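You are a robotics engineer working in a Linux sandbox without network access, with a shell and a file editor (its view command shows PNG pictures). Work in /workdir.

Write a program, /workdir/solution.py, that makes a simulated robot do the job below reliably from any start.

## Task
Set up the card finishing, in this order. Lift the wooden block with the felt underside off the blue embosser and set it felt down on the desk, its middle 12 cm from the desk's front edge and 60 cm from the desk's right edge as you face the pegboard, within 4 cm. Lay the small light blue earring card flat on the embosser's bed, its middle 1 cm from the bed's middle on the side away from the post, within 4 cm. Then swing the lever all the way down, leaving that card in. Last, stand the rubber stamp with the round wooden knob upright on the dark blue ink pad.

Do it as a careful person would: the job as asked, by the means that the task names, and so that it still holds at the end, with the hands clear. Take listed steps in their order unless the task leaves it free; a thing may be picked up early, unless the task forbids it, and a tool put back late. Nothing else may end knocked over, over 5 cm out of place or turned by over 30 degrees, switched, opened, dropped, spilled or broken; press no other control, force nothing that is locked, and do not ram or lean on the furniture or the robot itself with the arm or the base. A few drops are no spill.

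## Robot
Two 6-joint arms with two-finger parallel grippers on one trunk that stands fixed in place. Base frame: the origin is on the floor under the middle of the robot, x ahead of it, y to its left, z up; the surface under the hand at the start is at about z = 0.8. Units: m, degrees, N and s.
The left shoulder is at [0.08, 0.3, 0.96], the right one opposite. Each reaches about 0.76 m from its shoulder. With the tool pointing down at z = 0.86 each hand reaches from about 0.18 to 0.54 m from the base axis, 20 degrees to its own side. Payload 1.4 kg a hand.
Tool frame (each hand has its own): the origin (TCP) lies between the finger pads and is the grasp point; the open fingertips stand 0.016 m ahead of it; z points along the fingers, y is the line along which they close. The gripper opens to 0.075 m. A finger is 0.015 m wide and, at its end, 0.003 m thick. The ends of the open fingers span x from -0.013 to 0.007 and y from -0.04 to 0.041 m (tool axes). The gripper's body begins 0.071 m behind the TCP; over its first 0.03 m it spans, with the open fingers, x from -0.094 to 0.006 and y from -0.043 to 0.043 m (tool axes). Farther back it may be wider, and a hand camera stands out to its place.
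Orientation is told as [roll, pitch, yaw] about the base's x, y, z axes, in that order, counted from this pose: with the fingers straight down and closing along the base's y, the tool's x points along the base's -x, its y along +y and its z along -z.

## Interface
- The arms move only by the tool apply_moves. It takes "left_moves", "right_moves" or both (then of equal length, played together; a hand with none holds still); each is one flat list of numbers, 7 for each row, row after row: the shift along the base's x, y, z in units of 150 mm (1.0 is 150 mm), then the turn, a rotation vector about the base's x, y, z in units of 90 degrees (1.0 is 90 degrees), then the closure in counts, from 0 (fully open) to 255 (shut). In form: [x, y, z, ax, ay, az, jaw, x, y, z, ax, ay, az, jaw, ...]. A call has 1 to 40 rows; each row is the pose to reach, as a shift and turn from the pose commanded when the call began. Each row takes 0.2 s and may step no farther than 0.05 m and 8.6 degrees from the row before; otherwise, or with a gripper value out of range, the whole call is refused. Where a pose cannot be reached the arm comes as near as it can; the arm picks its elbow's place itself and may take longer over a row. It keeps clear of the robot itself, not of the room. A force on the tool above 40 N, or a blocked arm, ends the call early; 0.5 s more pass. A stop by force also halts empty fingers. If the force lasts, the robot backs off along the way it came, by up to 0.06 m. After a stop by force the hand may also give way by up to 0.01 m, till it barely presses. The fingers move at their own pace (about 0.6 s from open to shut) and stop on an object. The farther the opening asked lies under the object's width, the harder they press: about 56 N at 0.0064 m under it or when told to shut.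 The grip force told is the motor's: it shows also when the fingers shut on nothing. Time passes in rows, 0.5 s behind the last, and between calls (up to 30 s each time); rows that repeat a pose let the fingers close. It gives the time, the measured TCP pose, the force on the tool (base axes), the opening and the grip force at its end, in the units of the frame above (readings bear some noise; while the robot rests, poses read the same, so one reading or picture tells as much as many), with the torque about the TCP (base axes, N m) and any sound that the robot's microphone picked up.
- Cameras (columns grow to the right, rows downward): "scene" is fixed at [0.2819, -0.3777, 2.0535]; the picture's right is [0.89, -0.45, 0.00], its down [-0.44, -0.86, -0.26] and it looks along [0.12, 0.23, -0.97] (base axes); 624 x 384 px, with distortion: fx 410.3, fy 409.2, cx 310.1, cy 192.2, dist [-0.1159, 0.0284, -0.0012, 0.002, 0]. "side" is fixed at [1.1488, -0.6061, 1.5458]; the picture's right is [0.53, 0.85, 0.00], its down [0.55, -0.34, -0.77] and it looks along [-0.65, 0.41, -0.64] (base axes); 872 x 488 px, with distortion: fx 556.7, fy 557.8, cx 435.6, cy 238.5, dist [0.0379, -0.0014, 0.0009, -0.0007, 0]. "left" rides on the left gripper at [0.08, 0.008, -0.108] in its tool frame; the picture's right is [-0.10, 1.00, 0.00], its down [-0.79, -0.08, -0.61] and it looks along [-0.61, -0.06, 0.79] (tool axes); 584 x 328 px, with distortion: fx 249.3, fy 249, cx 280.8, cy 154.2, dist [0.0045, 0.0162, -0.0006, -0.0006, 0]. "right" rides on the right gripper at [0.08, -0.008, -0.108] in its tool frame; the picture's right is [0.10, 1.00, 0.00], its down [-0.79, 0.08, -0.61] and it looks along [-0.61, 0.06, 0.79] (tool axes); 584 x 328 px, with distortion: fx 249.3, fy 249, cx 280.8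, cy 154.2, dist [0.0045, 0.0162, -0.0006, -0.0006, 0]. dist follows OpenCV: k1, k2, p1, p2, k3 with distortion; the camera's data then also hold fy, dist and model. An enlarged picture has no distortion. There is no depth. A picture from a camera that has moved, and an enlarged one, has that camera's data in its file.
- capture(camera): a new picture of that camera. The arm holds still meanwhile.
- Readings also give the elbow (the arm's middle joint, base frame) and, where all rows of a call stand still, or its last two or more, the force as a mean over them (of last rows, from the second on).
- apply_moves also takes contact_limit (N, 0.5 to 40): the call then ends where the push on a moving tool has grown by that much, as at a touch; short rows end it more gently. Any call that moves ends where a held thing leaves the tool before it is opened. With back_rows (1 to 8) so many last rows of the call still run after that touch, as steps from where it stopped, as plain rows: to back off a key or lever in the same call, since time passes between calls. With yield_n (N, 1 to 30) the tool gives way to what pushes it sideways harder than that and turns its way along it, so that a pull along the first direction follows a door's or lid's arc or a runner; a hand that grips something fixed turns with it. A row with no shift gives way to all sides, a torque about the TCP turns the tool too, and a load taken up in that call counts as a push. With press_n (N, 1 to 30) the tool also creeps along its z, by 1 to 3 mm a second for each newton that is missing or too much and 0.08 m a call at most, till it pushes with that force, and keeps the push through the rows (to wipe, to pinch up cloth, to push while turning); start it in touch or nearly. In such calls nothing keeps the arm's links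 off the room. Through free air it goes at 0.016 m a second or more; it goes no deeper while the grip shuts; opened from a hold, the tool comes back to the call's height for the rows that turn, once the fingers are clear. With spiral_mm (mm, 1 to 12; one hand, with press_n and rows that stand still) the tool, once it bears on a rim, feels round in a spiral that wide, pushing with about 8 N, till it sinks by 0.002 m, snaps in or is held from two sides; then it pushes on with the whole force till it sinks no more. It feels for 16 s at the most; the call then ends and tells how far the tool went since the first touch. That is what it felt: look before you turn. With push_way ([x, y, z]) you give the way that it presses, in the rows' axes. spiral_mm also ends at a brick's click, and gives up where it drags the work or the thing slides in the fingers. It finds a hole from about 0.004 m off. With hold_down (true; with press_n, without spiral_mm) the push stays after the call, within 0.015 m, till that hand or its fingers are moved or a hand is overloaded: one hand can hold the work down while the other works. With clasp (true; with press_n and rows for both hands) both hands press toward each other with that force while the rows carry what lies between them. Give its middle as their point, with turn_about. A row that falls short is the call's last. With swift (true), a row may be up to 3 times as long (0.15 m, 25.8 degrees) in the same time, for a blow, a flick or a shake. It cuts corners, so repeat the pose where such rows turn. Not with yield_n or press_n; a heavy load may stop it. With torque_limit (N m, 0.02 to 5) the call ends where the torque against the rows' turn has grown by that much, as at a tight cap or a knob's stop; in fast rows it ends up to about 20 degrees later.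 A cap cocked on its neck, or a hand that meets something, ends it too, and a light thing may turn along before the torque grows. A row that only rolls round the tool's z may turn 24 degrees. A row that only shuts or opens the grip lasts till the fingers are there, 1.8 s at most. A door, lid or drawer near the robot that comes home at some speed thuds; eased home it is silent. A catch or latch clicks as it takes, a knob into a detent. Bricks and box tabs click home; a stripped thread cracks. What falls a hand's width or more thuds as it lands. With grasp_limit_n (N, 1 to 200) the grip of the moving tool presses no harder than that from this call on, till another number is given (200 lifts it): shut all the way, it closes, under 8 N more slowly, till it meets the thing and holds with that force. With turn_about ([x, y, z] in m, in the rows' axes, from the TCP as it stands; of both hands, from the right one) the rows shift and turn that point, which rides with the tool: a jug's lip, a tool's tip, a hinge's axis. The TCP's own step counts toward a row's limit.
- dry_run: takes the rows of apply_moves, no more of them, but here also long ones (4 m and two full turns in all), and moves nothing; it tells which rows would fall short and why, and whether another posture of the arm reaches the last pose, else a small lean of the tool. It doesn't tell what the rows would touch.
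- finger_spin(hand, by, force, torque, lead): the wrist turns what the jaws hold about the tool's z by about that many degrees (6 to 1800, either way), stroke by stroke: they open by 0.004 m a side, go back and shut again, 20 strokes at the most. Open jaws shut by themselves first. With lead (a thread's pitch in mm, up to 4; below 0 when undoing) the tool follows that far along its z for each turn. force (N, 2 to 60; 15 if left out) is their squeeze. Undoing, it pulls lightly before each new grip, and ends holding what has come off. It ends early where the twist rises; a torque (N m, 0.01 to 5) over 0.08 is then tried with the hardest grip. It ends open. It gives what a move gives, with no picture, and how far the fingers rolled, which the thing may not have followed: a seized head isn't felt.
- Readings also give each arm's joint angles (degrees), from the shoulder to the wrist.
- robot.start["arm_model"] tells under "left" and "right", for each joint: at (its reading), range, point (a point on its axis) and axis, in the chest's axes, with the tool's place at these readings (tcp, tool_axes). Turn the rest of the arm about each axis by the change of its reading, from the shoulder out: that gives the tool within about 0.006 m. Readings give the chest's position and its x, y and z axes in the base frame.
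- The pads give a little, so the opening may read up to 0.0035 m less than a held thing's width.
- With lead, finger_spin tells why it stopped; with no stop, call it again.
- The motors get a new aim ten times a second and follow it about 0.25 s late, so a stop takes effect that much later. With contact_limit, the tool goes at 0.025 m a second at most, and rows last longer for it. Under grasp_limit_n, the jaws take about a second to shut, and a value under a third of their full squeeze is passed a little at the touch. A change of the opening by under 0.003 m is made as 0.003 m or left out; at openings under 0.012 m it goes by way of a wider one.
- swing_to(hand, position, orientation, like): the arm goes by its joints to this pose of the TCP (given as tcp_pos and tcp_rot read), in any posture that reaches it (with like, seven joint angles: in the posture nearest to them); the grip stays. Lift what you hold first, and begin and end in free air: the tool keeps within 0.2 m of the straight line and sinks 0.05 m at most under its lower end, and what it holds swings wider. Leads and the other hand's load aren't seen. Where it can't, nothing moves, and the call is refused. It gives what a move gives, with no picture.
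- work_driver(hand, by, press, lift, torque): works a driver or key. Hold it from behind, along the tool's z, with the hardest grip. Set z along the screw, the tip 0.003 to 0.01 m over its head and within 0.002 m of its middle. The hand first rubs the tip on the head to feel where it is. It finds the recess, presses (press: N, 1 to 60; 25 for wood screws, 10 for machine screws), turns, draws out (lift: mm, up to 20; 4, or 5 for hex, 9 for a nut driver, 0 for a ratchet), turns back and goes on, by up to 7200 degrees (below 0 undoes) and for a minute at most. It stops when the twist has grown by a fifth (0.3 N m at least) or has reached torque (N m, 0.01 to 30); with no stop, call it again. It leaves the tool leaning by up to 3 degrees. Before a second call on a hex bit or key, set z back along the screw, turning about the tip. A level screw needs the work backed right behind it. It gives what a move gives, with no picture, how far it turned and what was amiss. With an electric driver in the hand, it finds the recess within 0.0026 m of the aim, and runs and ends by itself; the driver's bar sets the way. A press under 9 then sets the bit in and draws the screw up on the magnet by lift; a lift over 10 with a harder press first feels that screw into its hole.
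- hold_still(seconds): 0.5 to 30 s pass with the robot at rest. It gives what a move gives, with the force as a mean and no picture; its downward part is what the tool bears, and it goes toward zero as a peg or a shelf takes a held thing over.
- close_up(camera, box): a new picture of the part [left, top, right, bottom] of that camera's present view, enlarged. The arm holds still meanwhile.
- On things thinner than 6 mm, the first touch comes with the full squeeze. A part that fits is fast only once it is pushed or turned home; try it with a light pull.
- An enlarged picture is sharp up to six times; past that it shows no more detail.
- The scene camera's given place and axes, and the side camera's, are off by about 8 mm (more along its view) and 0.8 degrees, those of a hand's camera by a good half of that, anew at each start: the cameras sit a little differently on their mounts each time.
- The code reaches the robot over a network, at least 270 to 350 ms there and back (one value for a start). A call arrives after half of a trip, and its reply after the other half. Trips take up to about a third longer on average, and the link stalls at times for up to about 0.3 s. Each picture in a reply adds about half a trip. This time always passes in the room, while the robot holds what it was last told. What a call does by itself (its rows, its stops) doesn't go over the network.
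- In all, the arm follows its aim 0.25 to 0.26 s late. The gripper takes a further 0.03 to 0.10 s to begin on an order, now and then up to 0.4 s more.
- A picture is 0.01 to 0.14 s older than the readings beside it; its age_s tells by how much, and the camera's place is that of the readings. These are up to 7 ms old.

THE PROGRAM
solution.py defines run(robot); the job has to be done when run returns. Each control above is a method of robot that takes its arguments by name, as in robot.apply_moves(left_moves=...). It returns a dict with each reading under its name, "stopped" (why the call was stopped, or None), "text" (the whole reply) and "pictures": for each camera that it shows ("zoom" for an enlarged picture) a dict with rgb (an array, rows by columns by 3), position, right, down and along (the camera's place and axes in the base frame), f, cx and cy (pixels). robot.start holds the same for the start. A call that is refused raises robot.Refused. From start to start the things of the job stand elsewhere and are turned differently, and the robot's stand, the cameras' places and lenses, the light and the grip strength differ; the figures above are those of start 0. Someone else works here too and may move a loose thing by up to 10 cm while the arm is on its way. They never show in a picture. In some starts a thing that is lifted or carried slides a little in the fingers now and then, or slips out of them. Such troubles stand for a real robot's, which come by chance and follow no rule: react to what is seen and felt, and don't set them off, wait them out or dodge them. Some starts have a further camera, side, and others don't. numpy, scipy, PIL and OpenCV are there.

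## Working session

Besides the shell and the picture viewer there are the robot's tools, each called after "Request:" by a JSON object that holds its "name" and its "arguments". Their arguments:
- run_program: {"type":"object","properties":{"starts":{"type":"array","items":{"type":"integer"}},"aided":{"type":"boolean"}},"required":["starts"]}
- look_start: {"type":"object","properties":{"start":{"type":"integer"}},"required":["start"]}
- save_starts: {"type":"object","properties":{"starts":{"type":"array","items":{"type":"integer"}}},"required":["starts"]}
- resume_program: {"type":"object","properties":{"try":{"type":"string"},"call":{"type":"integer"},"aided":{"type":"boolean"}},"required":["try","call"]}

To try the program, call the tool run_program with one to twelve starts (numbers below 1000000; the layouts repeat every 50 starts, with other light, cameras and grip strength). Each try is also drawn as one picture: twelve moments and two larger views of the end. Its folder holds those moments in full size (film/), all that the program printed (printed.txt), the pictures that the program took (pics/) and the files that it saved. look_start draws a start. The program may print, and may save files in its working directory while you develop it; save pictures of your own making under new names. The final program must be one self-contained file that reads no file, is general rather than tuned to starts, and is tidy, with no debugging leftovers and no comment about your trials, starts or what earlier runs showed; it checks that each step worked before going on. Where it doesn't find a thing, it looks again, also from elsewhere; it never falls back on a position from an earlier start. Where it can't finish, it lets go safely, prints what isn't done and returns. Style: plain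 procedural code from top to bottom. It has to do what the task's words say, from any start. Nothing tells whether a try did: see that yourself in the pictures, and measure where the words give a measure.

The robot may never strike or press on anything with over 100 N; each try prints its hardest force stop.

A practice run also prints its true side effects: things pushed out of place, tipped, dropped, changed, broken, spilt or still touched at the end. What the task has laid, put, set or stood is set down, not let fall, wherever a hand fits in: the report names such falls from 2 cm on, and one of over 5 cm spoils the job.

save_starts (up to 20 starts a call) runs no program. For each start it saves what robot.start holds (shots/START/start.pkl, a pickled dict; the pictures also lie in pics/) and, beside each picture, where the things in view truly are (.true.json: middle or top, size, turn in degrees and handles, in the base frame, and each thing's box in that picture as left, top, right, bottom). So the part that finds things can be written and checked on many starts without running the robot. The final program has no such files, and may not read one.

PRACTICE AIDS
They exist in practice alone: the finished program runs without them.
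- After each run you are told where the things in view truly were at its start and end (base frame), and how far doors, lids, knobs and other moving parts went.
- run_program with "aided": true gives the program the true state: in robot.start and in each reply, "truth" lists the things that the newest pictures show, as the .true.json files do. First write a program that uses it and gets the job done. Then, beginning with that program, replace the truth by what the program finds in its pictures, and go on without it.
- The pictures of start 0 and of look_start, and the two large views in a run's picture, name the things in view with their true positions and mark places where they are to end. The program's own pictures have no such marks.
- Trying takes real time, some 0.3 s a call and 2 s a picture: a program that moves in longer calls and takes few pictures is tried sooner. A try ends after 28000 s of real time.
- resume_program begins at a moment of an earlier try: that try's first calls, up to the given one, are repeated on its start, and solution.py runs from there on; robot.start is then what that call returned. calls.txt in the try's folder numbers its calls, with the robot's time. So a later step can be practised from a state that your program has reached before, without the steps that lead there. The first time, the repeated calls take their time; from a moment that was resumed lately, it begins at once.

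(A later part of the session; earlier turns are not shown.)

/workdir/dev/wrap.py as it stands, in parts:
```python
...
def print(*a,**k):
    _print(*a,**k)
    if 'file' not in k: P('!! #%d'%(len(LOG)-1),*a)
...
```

Request:
{"name": "run_program", "arguments": {"starts": [100,101,102,104,105,106,107,108,109,110], "aided": true}}

```text
start 100: the program ran to its end; ended at 825 s after 363 calls; force stops 0; side effects: none; picture: runs/053_start100/film.png
truly, at the start (base frame, m): felt wiping block middle [0.545, -0.045, 0.829], turned -90.0 degrees; desk front top [0.48, -0.05, 0.8], turned -90.0 degrees; earring card middle [0.431, -0.15, 0.8], turned -35.0 degrees; embosser bed top [0.56, 0.0, 0.812], turned -90.0 degrees; embosser lever middle [0.584, 0.0, 0.88], turned to -0.0 degrees (shut 0.0, open 45.0); rubber stamp middle [0.478, 0.204, 0.839], turned 108.0 degrees; ink pad middle [0.38, 0.093, 0.807], turned 147.0 degrees; blue jar lid middle [0.665, 0.315, 0.867], turned -90.0 degrees; blue bead jar middle [0.665, 0.315, 0.835], turned -90.0 degrees; red jar lid middle [0.665, 0.24, 0.867], turned -90.0 degrees; red bead jar middle [0.665, 0.24, 0.835], turned -90.0 degrees; white jar lid middle [0.665, 0.39, 0.867], turned -90.0 degrees; white bead jar middle [0.665, 0.39, 0.835], turned -90.0 degrees; bangle middle [0.67, 0.48, 0.803], turned -90.0 degrees; card embosser middle [0.565, 0.0, 0.821], turned -90.0 degrees; wide shallow drawer middle [0.543, -0.039, 0.698], slid to 0.0 (shut 0.0, open 0.36)
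truly, at the end (base frame, m): felt wiping block middle [0.461, -0.252, 0.817], turned -91.0 degrees; desk front top [0.48, -0.05, 0.8], turned -90.0 degrees; earring card middle [0.554, -0.012, 0.812], turned -66.0 degrees; embosser bed top [0.56, 0.0, 0.812], turned -90.0 degrees; embosser lever middle [0.584, 0.0, 0.88], turned to -0.0 degrees (shut 0.0, open 45.0); rubber stamp middle [0.382, 0.09, 0.854], turned 146.0 degrees; ink pad middle [0.38, 0.093, 0.807], turned 147.0 degrees
truly, parts that move: embosser lever turns from 0 (shut) to 45 (open) degrees: -0 at the start, -0 to 43.6 on the way, -0 at the end; wide shallow drawer slides from 0 (shut) to 360 (open) mm: 0 at the start, 0 to 0 on the way, 0 at the end; right top drawer slides from 0 (shut) to 360 (open) mm: 0 at the start, 0 to 0 on the way, 0 at the end; right middle drawer slides from 0 (shut) to 360 (open) mm: 0 at the start, 0 to 0 on the way, 0 at the end; mirror light key slides from 0 (shut) to 2 (open) mm: -0 at the start, -0 to -0 on the way, -0 at the end; counter zero key slides from 0 (shut) to 2 (open) mm: -0 at the start, -0 to -0 on the way, -0 at the end; counter plus key slides from 0 (shut) to 2 (open) mm: -0 at the start, -0 to -0 on the way, -0 at the end; tare key slides from 0 (shut) to 2 (open) mm: -0 at the start, -0 to -0 on the way, -0 at the end
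move_block: stopped in row 13 (right hand): the held thing left the tool; the commanded pose is now the measured one
move_block: the held thing left the tool (test)
lay_card: the held thing left the tool (test)
stand_stamp: the held thing left the tool (test)
stand_stamp: stopped in row 8 (left hand): the held thing left the tool; the commanded pose is now the measured one
All done.

start 101: the program ran to its end; ended at 759 s after 334 calls; force stops 0; side effects: none; picture: runs/053_start101/film.png
truly, at the start (base frame, m): felt wiping block middle [0.495, -0.045, 0.829], turned -90.0 degrees; desk front top [0.43, -0.05, 0.8], turned -90.0 degrees; earring card middle [0.378, -0.147, 0.8], turned 137.0 degrees; embosser bed top [0.51, 0.0, 0.812], turned -90.0 degrees; embosser lever middle [0.534, 0.0, 0.88], turned to -0.0 degrees (shut 0.0, open 45.0); rubber stamp middle [0.538, 0.29, 0.839], turned 129.0 degrees; ink pad middle [0.371, 0.124, 0.807], turned -175.0 degrees; blue jar lid middle [0.615, 0.315, 0.867], turned -90.0 degrees; blue bead jar middle [0.615, 0.315, 0.835], turned -90.0 degrees; red jar lid middle [0.615, 0.24, 0.867], turned -90.0 degrees; red bead jar middle [0.615, 0.24, 0.835], turned -90.0 degrees; white jar lid middle [0.615, 0.39, 0.867], turned -90.0 degrees; white bead jar middle [0.615, 0.39, 0.835], turned -90.0 degrees; bangle middle [0.62, 0.48, 0.803], turned -90.0 degrees; index card middle [0.615, -0.52, 0.801], turned -90.0 degrees; card embosser middle [0.515, 0.0, 0.821], turned -90.0 degrees
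truly, at the end (base frame, m): felt wiping block middle [0.406, -0.235, 0.817], turned -73.0 degrees; desk front top [0.43, -0.05, 0.8], turned -90.0 degrees; earring card middle [0.496, -0.001, 0.812], turned 138.0 degrees; embosser bed top [0.51, 0.0, 0.812], turned -90.0 degrees; embosser lever middle [0.534, 0.0, 0.88], turned to -0.0 degrees (shut 0.0, open 45.0); rubber stamp middle [0.373, 0.124, 0.854], turned -173.0 degrees; ink pad middle [0.371, 0.124, 0.807], turned -175.0 degrees
truly, parts that move: embosser lever turns from 0 (shut) to 45 (open) degrees: -0 at the start, -0 to 43.7 on the way, -0 at the end; wide shallow drawer slides from 0 (shut) to 360 (open) mm: 0 at the start, 0 to 0 on the way, 0 at the end; right top drawer slides from 0 (shut) to 360 (open) mm: 0 at the start, 0 to 0 on the way, 0 at the end; tare key slides from 0 (shut) to 2 (open) mm: -0 at the start, -0 to -0 on the way, -0 at the end; right middle drawer slides from 0 (shut) to 360 (open) mm: 0 at the start, 0 to 0 on the way, 0 at the end; mirror light key slides from 0 (shut) to 2 (open) mm: -0 at the start, -0 to -0 on the way, -0 at the end; counter zero key slides from 0 (shut) to 2 (open) mm: -0 at the start, -0 to -0 on the way, -0 at the end; counter plus key slides from 0 (shut) to 2 (open) mm: -0 at the start, -0 to -0 on the way, -0 at the end
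move_block: the held thing left the tool (test)
lay_card: the held thing left the tool (test)
stand_stamp: the held thing left the tool (test)
All done.

start 102: the program ran to its end; ended at 761 s after 335 calls; force stops 0; side effects: none; picture: runs/053_start102/film.png
truly, at the start (base frame, m): felt wiping block middle [0.495, 0.005, 0.829], turned -90.0 degrees; desk front top [0.43, 0.0, 0.8], turned -90.0 degrees; earring card middle [0.526, -0.074, 0.8], turned -78.0 degrees; embosser bed top [0.51, 0.05, 0.812], turned -90.0 degrees; embosser lever middle [0.534, 0.05, 0.88], turned to -0.0 degrees (shut 0.0, open 45.0); rubber stamp middle [0.54, 0.294, 0.839], turned 84.0 degrees; ink pad middle [0.372, 0.134, 0.807], turned -87.0 degrees; red jar lid middle [0.615, 0.29, 0.867], turned -90.0 degrees; red bead jar middle [0.615, 0.29, 0.835], turned -90.0 degrees; blue jar lid middle [0.615, 0.365, 0.867], turned -90.0 degrees; blue bead jar middle [0.615, 0.365, 0.835], turned -90.0 degrees; white jar lid middle [0.615, 0.44, 0.867], turned -90.0 degrees; white bead jar middle [0.615, 0.44, 0.835], turned -90.0 degrees; card embosser middle [0.515, 0.05, 0.821], turned -90.0 degrees; index card middle [0.615, -0.47, 0.801], turned -90.0 degrees; bangle middle [0.62, 0.53, 0.803], turned -90.0 degrees
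truly, at the end (base frame, m): felt wiping block middle [0.398, -0.207, 0.817], turned -83.0 degrees; desk front top [0.43, 0.0, 0.8], turned -90.0 degrees; earring card middle [0.495, 0.047, 0.812], turned -45.0 degrees; embosser bed top [0.51, 0.05, 0.812], turned -90.0 degrees; embosser lever middle [0.534, 0.05, 0.88], turned to -0.0 degrees (shut 0.0, open 45.0); rubber stamp middle [0.376, 0.132, 0.854], turned 95.0 degrees; ink pad middle [0.372, 0.134, 0.807], turned -87.0 degrees
truly, parts that move: embosser lever turns from 0 (shut) to 45 (open) degrees: -0 at the start, -0 to 43.8 on the way, -0 at the end; right top drawer slides from 0 (shut) to 360 (open) mm: 0 at the start, 0 to 0 on the way, 0 at the end; wide shallow drawer slides from 0 (shut) to 360 (open) mm: 0 at the start, 0 to 0 on the way, 0 at the end; counter plus key slides from 0 (shut) to 2 (open) mm: -0 at the start, -0 to -0 on the way, -0 at the end; tare key slides from 0 (shut) to 2 (open) mm: -0 at the start, -0 to -0 on the way, -0 at the end; right middle drawer slides from 0 (shut) to 360 (open) mm: 0 at the start, 0 to 0 on the way, 0 at the end; mirror light key slides from 0 (shut) to 2 (open) mm: -0 at the start, -0 to -0 on the way, -0 at the end; counter zero key slides from 0 (shut) to 2 (open) mm: -0 at the start, -0 to -0 on the way, -0 at the end
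move_block: the held thing left the tool (test)
lay_card: the held thing left the tool (test)
stand_stamp: the held thing left the tool (test)
All done.

start 104: the program ran to its end; ended at 745 s after 338 calls; force stops 0; side effects: none; picture: runs/053_start104/film.png
truly, at the start (base frame, m): felt wiping block middle [0.495, -0.095, 0.829], turned -90.0 degrees; desk front top [0.43, -0.1, 0.8], turned -90.0 degrees; earring card middle [0.336, -0.148, 0.8], turned 51.0 degrees; embosser bed top [0.51, -0.05, 0.812], turned -90.0 degrees; embosser lever middle [0.534, -0.05, 0.88], turned to -0.0 degrees (shut 0.0, open 45.0); rubber stamp middle [0.513, 0.225, 0.839], turned 8.0 degrees; ink pad middle [0.322, -0.014, 0.807], turned -100.0 degrees; blue jar lid middle [0.615, 0.265, 0.867], turned -90.0 degrees; white jar lid middle [0.615, 0.34, 0.867], turned -90.0 degrees; blue bead jar middle [0.615, 0.265, 0.835], turned -90.0 degrees; white bead jar middle [0.615, 0.34, 0.835], turned -90.0 degrees; red jar lid middle [0.615, 0.19, 0.867], turned -90.0 degrees; red bead jar middle [0.615, 0.19, 0.835], turned -90.0 degrees; bangle middle [0.62, 0.43, 0.803], turned -90.0 degrees; card embosser middle [0.515, -0.05, 0.821], turned -90.0 degrees; wide shallow drawer middle [0.493, -0.089, 0.698], slid to 0.0 (shut 0.0, open 0.36)
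truly, at the end (base frame, m): felt wiping block middle [0.407, -0.303, 0.817], turned -94.0 degrees; desk front top [0.43, -0.1, 0.8], turned -90.0 degrees; earring card middle [0.501, -0.05, 0.812], turned 63.0 degrees; embosser bed top [0.51, -0.05, 0.812], turned -90.0 degrees; embosser lever middle [0.534, -0.05, 0.88], turned to -0.0 degrees (shut 0.0, open 45.0); rubber stamp middle [0.326, -0.014, 0.854], turned 81.0 degrees; ink pad middle [0.322, -0.014, 0.807], turned -100.0 degrees
truly, parts that move: embosser lever turns from 0 (shut) to 45 (open) degrees: -0 at the start, -0 to 43.5 on the way, -0 at the end; wide shallow drawer slides from 0 (shut) to 360 (open) mm: 0 at the start, 0 to 0 on the way, 0 at the end; right top drawer slides from 0 (shut) to 360 (open) mm: 0 at the start, 0 to 0 on the way, 0 at the end; tare key slides from 0 (shut) to 2 (open) mm: -0 at the start, -0 to -0 on the way, -0 at the end; right middle drawer slides from 0 (shut) to 360 (open) mm: 0 at the start, 0 to 0 on the way, 0 at the end; counter plus key slides from 0 (shut) to 2 (open) mm: -0 at the start, -0 to -0 on the way, -0 at the end; counter zero key slides from 0 (shut) to 2 (open) mm: -0 at the start, -0 to -0 on the way, -0 at the end; mirror light key slides from 0 (shut) to 2 (open) mm: -0 at the start, -0 to -0 on the way, -0 at the end
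move_block: the held thing left the tool (test)
lay_card: the held thing left the tool (test)
stand_stamp: the held thing left the tool (test)
All done.

start 105: the program ran to its end; ended at 769 s after 360 calls; force stops 0; side effects: none; picture: runs/053_start105/film.png
truly, at the start (base frame, m): felt wiping block middle [0.495, -0.095, 0.829], turned -90.0 degrees; desk front top [0.43, -0.1, 0.8], turned -90.0 degrees; earring card middle [0.48, -0.18, 0.8], turned -35.0 degrees; embosser bed top [0.51, -0.05, 0.812], turned -90.0 degrees; embosser lever middle [0.534, -0.05, 0.88], turned to -0.0 degrees (shut 0.0, open 45.0); rubber stamp middle [0.43, 0.203, 0.839], turned -146.0 degrees; ink pad middle [0.333, 0.16, 0.807], turned -2.0 degrees; blue jar lid middle [0.615, 0.265, 0.867], turned -90.0 degrees; white jar lid middle [0.615, 0.34, 0.867], turned -90.0 degrees; blue bead jar middle [0.615, 0.265, 0.835], turned -90.0 degrees; white bead jar middle [0.615, 0.34, 0.835], turned -90.0 degrees; red jar lid middle [0.615, 0.19, 0.867], turned -90.0 degrees; red bead jar middle [0.615, 0.19, 0.835], turned -90.0 degrees; bangle middle [0.62, 0.43, 0.803], turned -90.0 degrees; card embosser middle [0.515, -0.05, 0.821], turned -90.0 degrees; wide shallow drawer middle [0.493, -0.089, 0.698], slid to 0.0 (shut 0.0, open 0.36)
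truly, at the end (base frame, m): felt wiping block middle [0.414, -0.295, 0.817], turned -67.0 degrees; desk front top [0.43, -0.1, 0.8], turned -90.0 degrees; earring card middle [0.501, -0.051, 0.812], turned -38.0 degrees; embosser bed top [0.51, -0.05, 0.812], turned -90.0 degrees; embosser lever middle [0.534, -0.05, 0.88], turned to -0.0 degrees (shut 0.0, open 45.0); rubber stamp middle [0.334, 0.159, 0.854], turned 179.0 degrees; ink pad middle [0.333, 0.16, 0.807], turned -2.0 degrees
truly, parts that move: embosser lever turns from 0 (shut) to 45 (open) degrees: -0 at the start, -0 to 43.7 on the way, -0 at the end; wide shallow drawer slides from 0 (shut) to 360 (open) mm: 0 at the start, 0 to 0 on the way, 0 at the end; right top drawer slides from 0 (shut) to 360 (open) mm: 0 at the start, 0 to 0 on the way, 0 at the end; tare key slides from 0 (shut) to 2 (open) mm: -0 at the start, -0 to -0 on the way, -0 at the end; counter plus key slides from 0 (shut) to 2 (open) mm: -0 at the start, -0 to -0 on the way, -0 at the end; right middle drawer slides from 0 (shut) to 360 (open) mm: 0 at the start, 0 to 0 on the way, 0 at the end; counter zero key slides from 0 (shut) to 2 (open) mm: -0 at the start, -0 to -0 on the way, -0 at the end; mirror light key slides from 0 (shut) to 2 (open) mm: -0 at the start, -0 to -0 on the way, -0 at the end
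move_block: the held thing left the tool (test)
lay_card: the held thing left the tool (test)
stand_stamp: the held thing left the tool (test)
All done.

start 106: the program ran to its end; ended at 712 s after 316 calls; force stops 0; side effects: none; picture: runs/053_start106/film.png
truly, at the start (base frame, m): felt wiping block middle [0.495, -0.045, 0.829], turned -90.0 degrees; desk front top [0.43, -0.05, 0.8], turned -90.0 degrees; earring card middle [0.396, -0.075, 0.8], turned -175.0 degrees; embosser bed top [0.51, 0.0, 0.812], turned -90.0 degrees; embosser lever middle [0.534, 0.0, 0.88], turned to -0.0 degrees (shut 0.0, open 45.0); rubber stamp middle [0.537, 0.234, 0.839], turned -124.0 degrees; ink pad middle [0.354, 0.095, 0.807], turned 6.0 degrees; blue jar lid middle [0.615, 0.315, 0.867], turned -90.0 degrees; blue bead jar middle [0.615, 0.315, 0.835], turned -90.0 degrees; red jar lid middle [0.615, 0.24, 0.867], turned -90.0 degrees; red bead jar middle [0.615, 0.24, 0.835], turned -90.0 degrees; white jar lid middle [0.615, 0.39, 0.867], turned -90.0 degrees; white bead jar middle [0.615, 0.39, 0.835], turned -90.0 degrees; bangle middle [0.62, 0.48, 0.803], turned -90.0 degrees; index card middle [0.615, -0.52, 0.801], turned -90.0 degrees; card embosser middle [0.515, 0.0, 0.821], turned -90.0 degrees
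truly, at the end (base frame, m): felt wiping block middle [0.406, -0.229, 0.817], turned -79.0 degrees; desk front top [0.43, -0.05, 0.8], turned -90.0 degrees; earring card middle [0.499, 0.004, 0.812], turned -166.0 degrees; embosser bed top [0.51, 0.0, 0.812], turned -90.0 degrees; embosser lever middle [0.534, 0.0, 0.88], turned to -0.0 degrees (shut 0.0, open 45.0); rubber stamp middle [0.355, 0.093, 0.854], turned -170.0 degrees; ink pad middle [0.354, 0.095, 0.807], turned 6.0 degrees
truly, parts that move: embosser lever turns from 0 (shut) to 45 (open) degrees: -0 at the start, -0 to 43.9 on the way, -0 at the end; wide shallow drawer slides from 0 (shut) to 360 (open) mm: 0 at the start, 0 to 0 on the way, 0 at the end; right top drawer slides from 0 (shut) to 360 (open) mm: 0 at the start, 0 to 0 on the way, 0 at the end; tare key slides from 0 (shut) to 2 (open) mm: -0 at the start, -0 to -0 on the way, -0 at the end; counter plus key slides from 0 (shut) to 2 (open) mm: -0 at the start, -0 to -0 on the way, -0 at the end; right middle drawer slides from 0 (shut) to 360 (open) mm: 0 at the start, 0 to 0 on the way, 0 at the end; counter zero key slides from 0 (shut) to 2 (open) mm: -0 at the start, -0 to -0 on the way, -0 at the end; mirror light key slides from 0 (shut) to 2 (open) mm: -0 at the start, -0 to -0 on the way, -0 at the end
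move_block: the held thing left the tool (test)
lay_card: the held thing left the tool (test)
stand_stamp: the held thing left the tool (test)
All done.

start 107: the program ran to its end; ended at 882 s after 391 calls; force stops 0; side effects: none; picture: runs/053_start107/film.png
truly, at the start (base frame, m): felt wiping block middle [0.495, -0.045, 0.829], turned -90.0 degrees; desk front top [0.43, -0.05, 0.8], turned -90.0 degrees; earring card middle [0.509, -0.127, 0.8], turned -19.0 degrees; embosser bed top [0.51, 0.0, 0.812], turned -90.0 degrees; embosser lever middle [0.534, 0.0, 0.88], turned to -0.0 degrees (shut 0.0, open 45.0); rubber stamp middle [0.499, 0.289, 0.839], turned 167.0 degrees; ink pad middle [0.369, 0.056, 0.807], turned -140.0 degrees; blue jar lid middle [0.615, 0.315, 0.867], turned -90.0 degrees; blue bead jar middle [0.615, 0.315, 0.835], turned -90.0 degrees; red jar lid middle [0.615, 0.24, 0.867], turned -90.0 degrees; red bead jar middle [0.615, 0.24, 0.835], turned -90.0 degrees; white jar lid middle [0.615, 0.39, 0.867], turned -90.0 degrees; white bead jar middle [0.615, 0.39, 0.835], turned -90.0 degrees; bangle middle [0.62, 0.48, 0.803], turned -90.0 degrees; index card middle [0.615, -0.52, 0.801], turned -90.0 degrees; card embosser middle [0.515, 0.0, 0.821], turned -90.0 degrees
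truly, at the end (base frame, m): felt wiping block middle [0.408, -0.252, 0.817], turned -90.0 degrees; desk front top [0.43, -0.05, 0.8], turned -90.0 degrees; earring card middle [0.501, -0.002, 0.812], turned 18.0 degrees; embosser bed top [0.51, 0.0, 0.812], turned -90.0 degrees; embosser lever middle [0.534, 0.0, 0.88], turned to -0.0 degrees (shut 0.0, open 45.0); rubber stamp middle [0.364, 0.049, 0.854], turned -137.0 degrees; ink pad middle [0.369, 0.056, 0.807], turned -140.0 degrees
truly, parts that move: embosser lever turns from 0 (shut) to 45 (open) degrees: -0 at the start, -0 to 43.9 on the way, -0 at the end; tare key slides from 0 (shut) to 2 (open) mm: -0 at the start, -0 to -0 on the way, -0 at the end; wide shallow drawer slides from 0 (shut) to 360 (open) mm: 0 at the start, 0 to 0 on the way, 0 at the end; counter plus key slides from 0 (shut) to 2 (open) mm: -0 at the start, -0 to -0 on the way, -0 at the end; counter zero key slides from 0 (shut) to 2 (open) mm: -0 at the start, -0 to -0 on the way, -0 at the end; mirror light key slides from 0 (shut) to 2 (open) mm: -0 at the start, -0 to -0 on the way, -0 at the end; right top drawer slides from 0 (shut) to 360 (open) mm: 0 at the start, 0 to 0 on the way, 0 at the end; right middle drawer slides from 0 (shut) to 360 (open) mm: 0 at the start, 0 to 0 on the way, 0 at the end
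move_block: the held thing left the tool (test)
lay_card: the held thing left the tool (test)
stand_stamp: the held thing left the tool (test)
move_block: the block is not at its place
All done.

start 108: the program ran to its end; ended at 974 s after 437 calls; force stops 0; side effects: none; picture: runs/053_start108/film.png
truly, at the start (base frame, m): felt wiping block middle [0.545, -0.095, 0.829], turned -90.0 degrees; desk front top [0.48, -0.1, 0.8], turned -90.0 degrees; earring card middle [0.432, -0.2, 0.8], turned -142.0 degrees; embosser bed top [0.56, -0.05, 0.812], turned -90.0 degrees; embosser lever middle [0.584, -0.05, 0.88], turned to -0.0 degrees (shut 0.0, open 45.0); rubber stamp middle [0.542, 0.149, 0.839], turned -165.0 degrees; ink pad middle [0.374, 0.089, 0.807], turned -58.0 degrees; blue jar lid middle [0.665, 0.265, 0.867], turned -90.0 degrees; white jar lid middle [0.665, 0.34, 0.867], turned -90.0 degrees; blue bead jar middle [0.665, 0.265, 0.835], turned -90.0 degrees; white bead jar middle [0.665, 0.34, 0.835], turned -90.0 degrees; red jar lid middle [0.665, 0.19, 0.867], turned -90.0 degrees; red bead jar middle [0.665, 0.19, 0.835], turned -90.0 degrees; bangle middle [0.67, 0.43, 0.803], turned -90.0 degrees; card embosser middle [0.565, -0.05, 0.821], turned -90.0 degrees; wide shallow drawer middle [0.543, -0.089, 0.698], slid to 0.0 (shut 0.0, open 0.36)
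truly, at the end (base frame, m): felt wiping block middle [0.449, -0.299, 0.817], turned -101.0 degrees; desk front top [0.48, -0.1, 0.8], turned -90.0 degrees; earring card middle [0.545, -0.05, 0.812], turned -119.0 degrees; embosser bed top [0.56, -0.05, 0.812], turned -90.0 degrees; embosser lever middle [0.584, -0.05, 0.88], turned to -0.0 degrees (shut 0.0, open 45.0); rubber stamp middle [0.415, 0.137, 0.841], turned 153.0 degrees; ink pad middle [0.371, 0.087, 0.807], turned -53.0 degrees
truly, parts that move: embosser lever turns from 0 (shut) to 45 (open) degrees: -0 at the start, -0 to 43.7 on the way, -0 at the end; wide shallow drawer slides from 0 (shut) to 360 (open) mm: 0 at the start, 0 to 0 on the way, 0 at the end; right top drawer slides from 0 (shut) to 360 (open) mm: 0 at the start, 0 to 0 on the way, 0 at the end; right middle drawer slides from 0 (shut) to 360 (open) mm: 0 at the start, 0 to 0 on the way, 0 at the end; tare key slides from 0 (shut) to 2 (open) mm: -0 at the start, -0 to -0 on the way, -0 at the end; counter plus key slides from 0 (shut) to 2 (open) mm: -0 at the start, -0 to -0 on the way, -0 at the end; counter zero key slides from 0 (shut) to 2 (open) mm: -0 at the start, -0 to -0 on the way, -0 at the end; mirror light key slides from 0 (shut) to 2 (open) mm: -0 at the start, -0 to -0 on the way, -0 at the end
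move_block: the held thing left the tool (test)
lay_card: the held thing left the tool (test)
lay_card: no sight of the card
stand_stamp: the held thing left the tool (test)
stand_stamp: no sight of the pad
stand_stamp: no sight of the pad
stand_stamp: no sight of the stamp
stand_stamp: no sight of the stamp
stand_stamp: no sight of the stamp
stand_stamp: no sight of the stamp
Not done: stand the stamp on the ink pad, make sure of the card, make sure of the block, make sure of the stamp

start 109: the program ran to its end; ended at 724 s after 315 calls; force stops 0; side effects: none; picture: runs/053_start109/film.png
truly, at the start (base frame, m): felt wiping block middle [0.495, -0.095, 0.829], turned -90.0 degrees; desk front top [0.43, -0.1, 0.8], turned -90.0 degrees; earring card middle [0.541, -0.202, 0.8], turned 173.0 degrees; embosser bed top [0.51, -0.05, 0.812], turned -90.0 degrees; embosser lever middle [0.534, -0.05, 0.88], turned to -0.0 degrees (shut 0.0, open 45.0); rubber stamp middle [0.46, 0.168, 0.839], turned 133.0 degrees; ink pad middle [0.341, 0.008, 0.807], turned 97.0 degrees; blue jar lid middle [0.615, 0.265, 0.867], turned -90.0 degrees; white jar lid middle [0.615, 0.34, 0.867], turned -90.0 degrees; blue bead jar middle [0.615, 0.265, 0.835], turned -90.0 degrees; white bead jar middle [0.615, 0.34, 0.835], turned -90.0 degrees; red jar lid middle [0.615, 0.19, 0.867], turned -90.0 degrees; red bead jar middle [0.615, 0.19, 0.835], turned -90.0 degrees; bangle middle [0.62, 0.43, 0.803], turned -90.0 degrees; card embosser middle [0.515, -0.05, 0.821], turned -90.0 degrees; wide shallow drawer middle [0.493, -0.089, 0.698], slid to 0.0 (shut 0.0, open 0.36)
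truly, at the end (base frame, m): felt wiping block middle [0.4, -0.317, 0.817], turned -131.0 degrees; desk front top [0.43, -0.1, 0.8], turned -90.0 degrees; earring card middle [0.497, -0.049, 0.812], turned 64.0 degrees; embosser bed top [0.51, -0.05, 0.812], turned -90.0 degrees; embosser lever middle [0.534, -0.05, 0.88], turned to -0.0 degrees (shut 0.0, open 45.0); rubber stamp middle [0.341, 0.004, 0.854], turned 95.0 degrees; ink pad middle [0.339, 0.007, 0.807], turned 98.0 degrees
truly, parts that move: embosser lever turns from 0 (shut) to 45 (open) degrees: -0 at the start, -0 to 43.7 on the way, -0 at the end; wide shallow drawer slides from 0 (shut) to 360 (open) mm: 0 at the start, 0 to 0 on the way, 0 at the end; right top drawer slides from 0 (shut) to 360 (open) mm: 0 at the start, 0 to 0 on the way, 0 at the end; tare key slides from 0 (shut) to 2 (open) mm: -0 at the start, -0 to -0 on the way, -0 at the end; counter plus key slides from 0 (shut) to 2 (open) mm: -0 at the start, -0 to -0 on the way, -0 at the end; right middle drawer slides from 0 (shut) to 360 (open) mm: 0 at the start, 0 to 0 on the way, 0 at the end; counter zero key slides from 0 (shut) to 2 (open) mm: -0 at the start, -0 to -0 on the way, -0 at the end; mirror light key slides from 0 (shut) to 2 (open) mm: -0 at the start, -0 to -0 on the way, -0 at the end
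move_block: the held thing left the tool (test)
lay_card: the held thing left the tool (test)
stand_stamp: the held thing left the tool (test)
All done.

start 110: the program ran to its end; ended at 751 s after 347 calls; force stops 0; side effects: none; picture: runs/053_start110/film.png
truly, at the start (base frame, m): felt wiping block middle [0.445, -0.095, 0.829], turned -90.0 degrees; desk front top [0.38, -0.1, 0.8], turned -90.0 degrees; earring card middle [0.281, -0.259, 0.8], turned 102.0 degrees; embosser bed top [0.46, -0.05, 0.812], turned -90.0 degrees; embosser lever middle [0.484, -0.05, 0.88], turned to -0.0 degrees (shut 0.0, open 45.0); rubber stamp middle [0.365, 0.24, 0.839], turned 24.0 degrees; ink pad middle [0.328, 0.098, 0.807], turned 178.0 degrees; blue jar lid middle [0.565, 0.265, 0.867], turned -90.0 degrees; white jar lid middle [0.565, 0.34, 0.867], turned -90.0 degrees; blue bead jar middle [0.565, 0.265, 0.835], turned -90.0 degrees; white bead jar middle [0.565, 0.34, 0.835], turned -90.0 degrees; red jar lid middle [0.565, 0.19, 0.867], turned -90.0 degrees; red bead jar middle [0.565, 0.19, 0.835], turned -90.0 degrees; bangle middle [0.57, 0.43, 0.803], turned -90.0 degrees; card embosser middle [0.465, -0.05, 0.821], turned -90.0 degrees; bangle middle [0.57, 0.515, 0.803], turned -90.0 degrees
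truly, at the end (base frame, m): felt wiping block middle [0.358, -0.298, 0.817], turned -122.0 degrees; desk front top [0.38, -0.1, 0.8], turned -90.0 degrees; earring card middle [0.449, -0.051, 0.812], turned 126.0 degrees; embosser bed top [0.46, -0.05, 0.812], turned -90.0 degrees; embosser lever middle [0.484, -0.05, 0.88], turned to -0.0 degrees (shut 0.0, open 45.0); rubber stamp middle [0.331, 0.091, 0.854], turned -1.0 degrees; ink pad middle [0.328, 0.098, 0.807], turned 178.0 degrees
truly, parts that move: embosser lever turns from 0 (shut) to 45 (open) degrees: -0 at the start, -0 to 43.6 on the way, -0 at the end; wide shallow drawer slides from 0 (shut) to 360 (open) mm: 0 at the start, 0 to 0 on the way, 0 at the end; tare key slides from 0 (shut) to 2 (open) mm: -0 at the start, -0 to -0 on the way, -0 at the end; right top drawer slides from 0 (shut) to 360 (open) mm: 0 at the start, 0 to 0 on the way, 0 at the end; counter plus key slides from 0 (shut) to 2 (open) mm: -0 at the start, -0 to -0 on the way, -0 at the end; right middle drawer slides from 0 (shut) to 360 (open) mm: 0 at the start, 0 to 0 on the way, 0 at the end; counter zero key slides from 0 (shut) to 2 (open) mm: -0 at the start, -0 to -0 on the way, -0 at the end; mirror light key slides from 0 (shut) to 2 (open) mm: -0 at the start, -0 to -0 on the way, -0 at the end
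move_block: the held thing left the tool (test)
lay_card: the held thing left the tool (test)
lay_card: no sight of the card
stand_stamp: the held thing left the tool (test)
All done.
```

```bash
cd /workdir && python3 dev/acc.py 053; for f in runs/053*/log.txt; do echo $f; grep "DROPPED" $f; done
```

```text
053_start100  block [1 -2]    goal est [3 -1]    seen off [6 -5]    | card [4 -12]   emb [0 0]    lev 43.6 | stamp [-3 1]    dyaw -1 z 854 t 822
053_start101  block [-4 15]   goal est [-6 11]   seen off [-3 17]   | card [-4 -1]   emb [0 0]    lev 43.7 | stamp [-2 0]    dyaw 2 z 854 t 756
053_start102  block [-12 -7]  goal est [-5 -8]   seen off [-10 -5]  | card [-5 -3]   emb [0 0]    lev 43.8 | stamp [2 4]     dyaw 2 z 854 t 758
053_start104  block [-3 -3]   goal est [-1 1]    seen off [2 -1]    | card [1 0]     emb [0 0]    lev 43.5 | stamp [-1 4]    dyaw 1 z 854 t 743
053_start105  block [4 5]     goal est [6 2]     seen off [4 1]     | card [1 -1]    emb [0 0]    lev 43.7 | stamp [1 -1]    dyaw 1 z 854 t 766
053_start106  block [-4 21]   goal est [-2 25]   seen off [-5 7]    | card [-1 4]    emb [0 0]    lev 43.9 | stamp [1 -2]    dyaw 4 z 854 t 709
053_start107  block [-2 -2]   goal est [2 1]     seen off [-2 -1]   | card [1 -2]    emb [0 0]    lev 43.9 | stamp [8 2]     dyaw 3 z 854 t 880
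053_start108  block [-11 1]   goal est [-7 -0]   seen off [-7 6]    | card [-5 0]    emb [0 0]    lev 43.7 | stamp [-13 65]  dyaw 26 z 841 t 974
053_start109  block [-10 -17] goal est [-7 -14]  seen off [-9 -8]   | card [-3 1]    emb [0 0]    lev 43.7 | stamp [-3 -2]   dyaw -3 z 854 t 721
053_start110  block [-2 2]    goal est [2 -0]    seen off [-1 0]    | card [-1 -1]   emb [0 0]    lev 43.6 | stamp [-3 7]    dyaw 1 z 854 t 749
runs/053_start100/log.txt
DROPPED block [552 -50 858] block[557 -45 829] y-90 t0
DROPPED card [481 -560 877] card[464 -549 800] y-100 t0
DROPPED stamp [432 155 893] stamp[471 193 839] y105 t0
runs/053_start101/log.txt
DROPPED block [448 -148 863] block[459 -100 824] y-71 t11
DROPPED card [465 -305 877] card[458 -339 800] y104 t0
DROPPED stamp [401 171 889] stamp[461 182 839] y160 t0
runs/053_start102/log.txt
DROPPED block [427 -165 863] block[470 -109 817] y-53 t0
DROPPED card [458 -306 873] card[430 -578 863] y-91 t42
DROPPED stamp [474 241 888] stamp[515 264 839] y77 t1
runs/053_start104/log.txt
DROPPED block [441 -228 861] block[467 -174 817] y-93 t0
DROPPED card [460 -141 873] card[465 -161 800] y47 t0
DROPPED stamp [456 159 902] stamp[487 200 839] y18 t0
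runs/053_start105/log.txt
DROPPED block [440 -236 860] block[479 -188 817] y-67 t0
DROPPED card [474 -199 877] card[464 -245 800] y-51 t0
DROPPED stamp [327 163 885] stamp[363 162 856] y-161 t9
runs/053_start106/log.txt
DROPPED block [418 -207 858] block[423 -162 817] y-80 t0
DROPPED card [445 -458 867] card[450 -512 800] y160 t0
DROPPED stamp [484 203 890] stamp[525 226 839] y-125 t0
runs/053_start107/log.txt
DROPPED block [495 -49 855] block[492 -46 829] y-90 t0
DROPPED card [464 -386 879] card[451 -458 800] y-15 t0
DROPPED stamp [441 191 890] stamp[459 203 839] y-164 t0
runs/053_start108/log.txt
DROPPED block [494 -209 861] block[488 -151 823] y-71 t20
DROPPED card [510 -142 876] card[507 -170 800] y-142 t0
DROPPED stamp [385 112 896] stamp[410 125 840] y150 t7
runs/053_start109/log.txt
DROPPED block [447 -225 867] block[487 -163 817] y-131 t0
DROPPED card [460 -180 866] card[472 -372 866] y178 t41
DROPPED stamp [361 49 889] stamp[375 52 841] y98 t9
runs/053_start110/log.txt
DROPPED block [413 -174 861] block[427 -130 827] y-92 t18
DROPPED card [428 -373 873] card[403 -433 800] y91 t0
DROPPED stamp [330 138 892] stamp[350 158 840] y20 t6
```

```bash
cd /workdir && sed -n '/DROPPED stamp/,$p' runs/053_start108/log.txt | cut -c1-150 | head -60; ls runs/053_start108/pics | tail -22 | grep png | tr '\n' ' '
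```

```text
DROPPED stamp [385 112 896] stamp[410 125 840] y150 t7
!! #325 stand_stamp: the held thing left the tool (test)
== let_go #325 t=745
 #327 grip 0.061 -> 0.0612 0.0 
 #330 grip 0.075 -> 0.0751 0.0 
== stand_stamp #330 t=751
 #332 travel left [112 595 1000] err [1 -0 -2] q [-80   7   0  92  71  90   0]
 #333 scene sees block NONE
 #333 scene sees card NONE
 #334 grip 0.055 -> 0.0551 0.1 stamp[414 129 839] y150 t0
 #336 travel left [396 141 940] err [-0 0 3] q [25 22  0 86 62 91  9]
 #337 left sees stamp [417 120 807] y-26 tilt -0 1 a0.92 v1.00 err [3 -9 7] yaw 4
 #338 move [409 123 915] err [-0 1 -1] 0  
 #339 left sees stamp [411 121 807] y-26 tilt -1 -1 a0.93 v1.00 err [-3 -8 7] yaw 4
 #340 move [411 121 868] err [-3 -0 -3] 0 * 
 #341 grip 0.000 -> 0.0299 30.4 stamp[414 129 839] y150 t0
 #342 move [408 121 891] err [2 0 1] 0  stamp[416 128 867] y150 t0
 #343 move [358 100 891] err [-0 1 -2] 0 * stamp[365 108 864] y124 t1
 #344 left sees stamp [360 99 827] y-52 tilt -2 -1 a0.94 v0.66 err [-5 -9 2] yaw 4
 #344 left sees pad NONE
!! #344 stand_stamp: no sight of the pad
== let_go #344 t=786
 #346 move [408 121 888] err [1 0 -1] 0  
 #347 move [408 121 853] err [0 -2 9] 0  
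 #349 grip 0.055 -> 0.0551 0.0 
 #353 grip 0.075 -> 0.0751 0.1 
== stand_stamp #353 t=804
 #356 travel left [112 595 1000] err [2 2 -3] q [-80   7   0  92  71  90   0]
 #357 scene sees block NONE
 #357 scene sees card NONE
 #358 grip 0.055 -> 0.0551 0.0 stamp[414 127 839] y150 t0
 #360 travel left [396 139 940] err [-2 4 2] q [25 22  0 86 62 92 10]
 #361 left sees stamp [417 118 807] y-25 tilt 0 1 a0.94 v1.00 err [3 -9 7] yaw 5
 #362 move [409 120 915] err [-1 -0 0] 0  
 #363 left sees stamp [411 118 806] y-26 tilt -1 -1 a0.95 v1.00 err [-3 -9 6] yaw 4
 #364 move [411 118 867] err [-2 1 -3] 1 * 
 #365 grip 0.000 -> 0.0303 30.3 stamp[413 128 839] y150 t0
 #366 move [408 120 890] err [1 1 -1] 0  stamp[413 128 865] y150 t1
 #367 move [359 101 890] err [-1 0 -2] 0 * stamp[363 109 864] y125 t1
 #368 left sees stamp [357 100 828] y-52 tilt -1 -2 a0.80 v0.67 err [-6 -9 3] yaw 3
 #368 left sees pad NONE
!! #368 stand_stamp: no sight of the pad
== let_go #368 t=839
 #370 move [408 120 887] err [-0 1 -2] 0  
 #371 move [408 120 852] err [5 -4 12] 1  
 #373 grip 0.055 -> 0.0551 0.1 
 #377 grip 0.075 -> 0.0751 0.0 
== stand_stamp #377 t=858
 #380 travel left [112 595 1000] err [2 1 -1] q [-80   7   0  92  71  90   0]
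 #381 scene sees block NONE
 #381 scene sees card NONE
 #382 grip 0.055 -> 0.0547 0.1 stamp[415 137 841] y153 t17
 #384 travel left [395 141 940] err [0 1 2] q [25 22  0 86 62 92 11]
 #385 left sees stamp NONE
 #386 left sees stamp NONE
 #387 left sees stamp NONE
!! #387 stand_stamp: no sight of the stamp
== let_go #387 t=878
 #389 grip 0.075 -> 0.0748 0.2 
 #391 grip 0.075 -> 0.0751 0.0 
452_scene.png 456_left.png 457_left.png 459_left.png 460_left.png 461_left.png 469_scene.png 473_left.png 474_left.png 475_left.png 482_scene.png 
```

View /workdir/runs/053_start108/film.png

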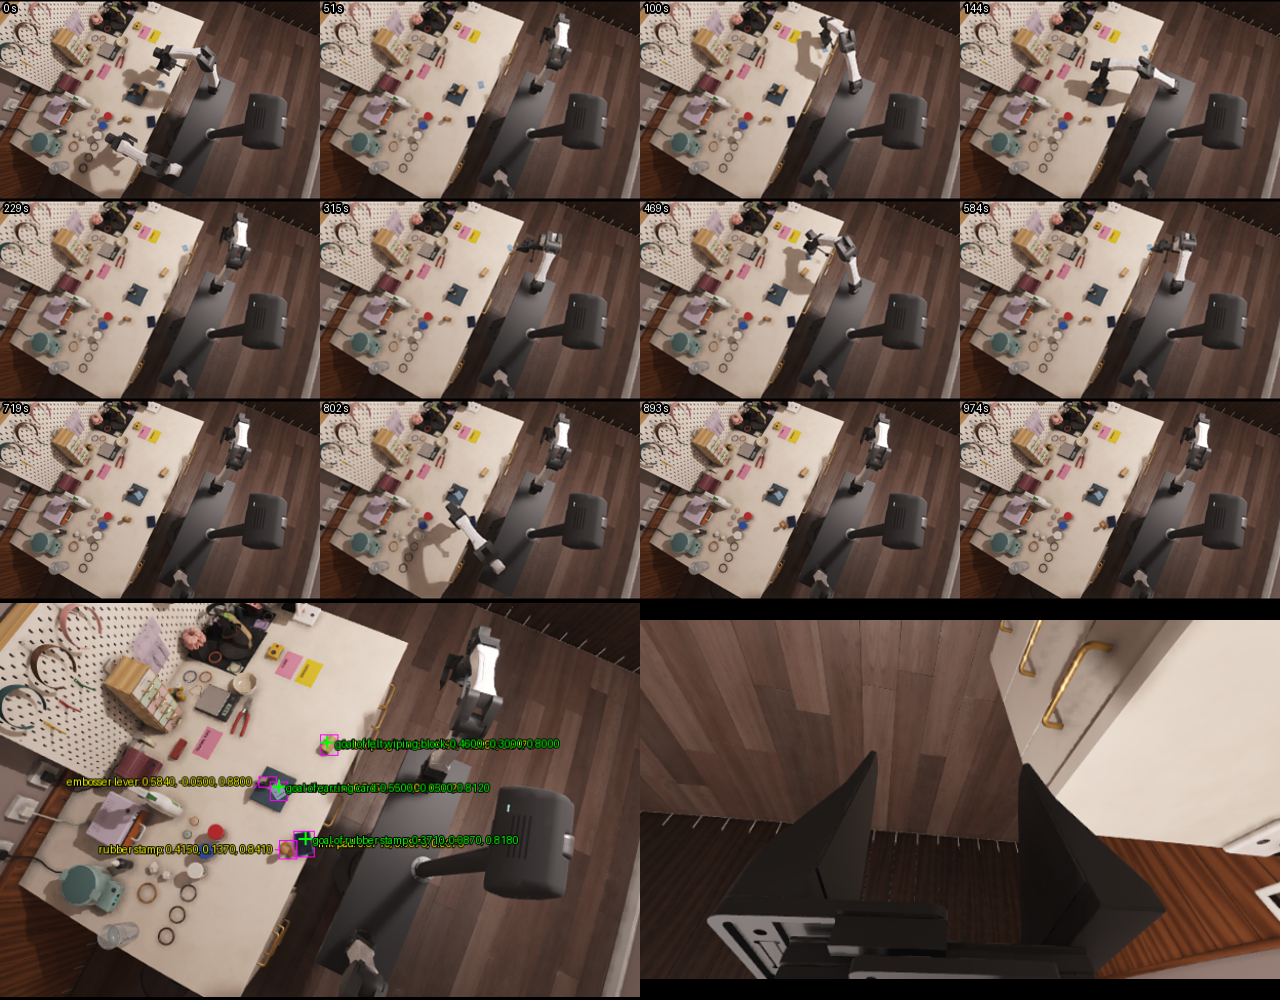

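```bash
cd /workdir && cat dev/one.py; cat dev/mont.py | head -12; python3 dev/one.py 053_start108 344 1; cp dev/m1.png dev/m2.png; python3 dev/one.py 053_start108 385; python3 - <<'EOF'
import cv2,numpy as np
a=cv2.imread('/workdir/dev/m2.png');b=cv2.imread('/workdir/dev/m1.png');cv2.imwrite('/workdir/dev/m3.png',np.vstack([a,b]));print(a.shape)
EOF
```

```text
# one logged picture with the fits made now
exec(open('/workdir/dev/rp.py').read())
L=load(sys.argv[1]); i=int(sys.argv[2]); p,T=pic(L,i); name,r,near=L[i][1]['found'][int(sys.argv[3]) if len(sys.argv)>3 else 0]
print(name,'near',mm(near),'true',mm(true_pose(T,name)[0]),true_pose(T,name)[1],'mount',mount)
_fit=fit; C=[]
def fit(*a,**k):
    r=_fit(*a,**k); C.append(r); print('  from',mm(a[2]),a[3],'->',r and (mm(r['at']),round(r['yaw']),r['tilt'].round(),round(r['agree'],2),round(r['visible'],2))); return r
_s=search
def search(*a):
    r=_s(*a); print('  search %.2f'%r[0],mm(r[1]),r[2]); return r
q=unhidden(p,name); locate(q,name,near,.12); q['x']=q[SHAPES[name][0][0]]*.7+.3*q['free']
cv2.imwrite('dev/m1.png',np.hstack([show(p,[(name,r) for r in C]),show(q,key='x')]))
import sys,cv2,numpy as np
def mont(files,out,cols,scale=1.0,labels=None):
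    ims=[cv2.imread(f) if isinstance(f,str) else f for f in files]
    ims=[cv2.resize(i,None,fx=scale,fy=scale,interpolation=cv2.INTER_CUBIC if scale>1 else cv2.INTER_AREA) for i in ims]
    h=max(i.shape[0] for i in ims);w=max(i.shape[1] for i in ims)
    rows=(len(ims)+cols-1)//cols
    M=np.zeros((rows*h,cols*w,3),np.uint8)
    for k,i in enumerate(ims):
        r,c=divmod(k,cols);M[r*h:r*h+i.shape[0],c*w:c*w+i.shape[1]]=i
        t=labels[k] if labels else (files[k][-28:] if isinstance(files[k],str) else str(k))
        cv2.putText(M,str(t),(c*w+3,r*h+12),0,0.4,(0,255,255),1)
    cv2.imwrite(out,M)
pad near [366 94 800] true [371 88 800] -54.0 mount {'right': array([-0.001, -0.001,  0.003]), 'left': array([-0.007, -0.006,  0.004])}
  search 0.42 [370 74 800] -52.5
  search 0.42 [370 72 800] -52.5
  search 0.32 [372 86 800] 37.5
  from [370 72 800] -52.5 -> ('[370 76 804]', -51, array([-1.,  0.]), np.float64(0.5), np.float64(0.69))
  from [370 72 800] 37.5 -> None
  from [372 86 800] 37.5 -> ('[371 91 803]', 39, array([-0., -1.]), np.float64(0.4), np.float64(0.75))
  from [366 94 800] -52.10465564836877 -> ('[360 88 805]', -51, array([0., 0.]), np.float64(0.34), np.float64(0.69))
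stamp near [408 138 800] true [415 137 799] 153.0 mount {'right': array([-0.001, -0.001,  0.003]), 'left': array([-0.007, -0.006,  0.004])}
  search 0.67 [416 120 800] -22.5
  from [416 120 800] -22.5 -> ('[420 131 803]', -22, array([-6.,  1.]), np.float64(0.51), np.float64(1.0))
  from [408 138 800] -20.31609707628805 -> ('[421 138 808]', 21, array([-3.,  2.]), np.float64(0.51), np.float64(1.0))
(328, 1168, 3)
```

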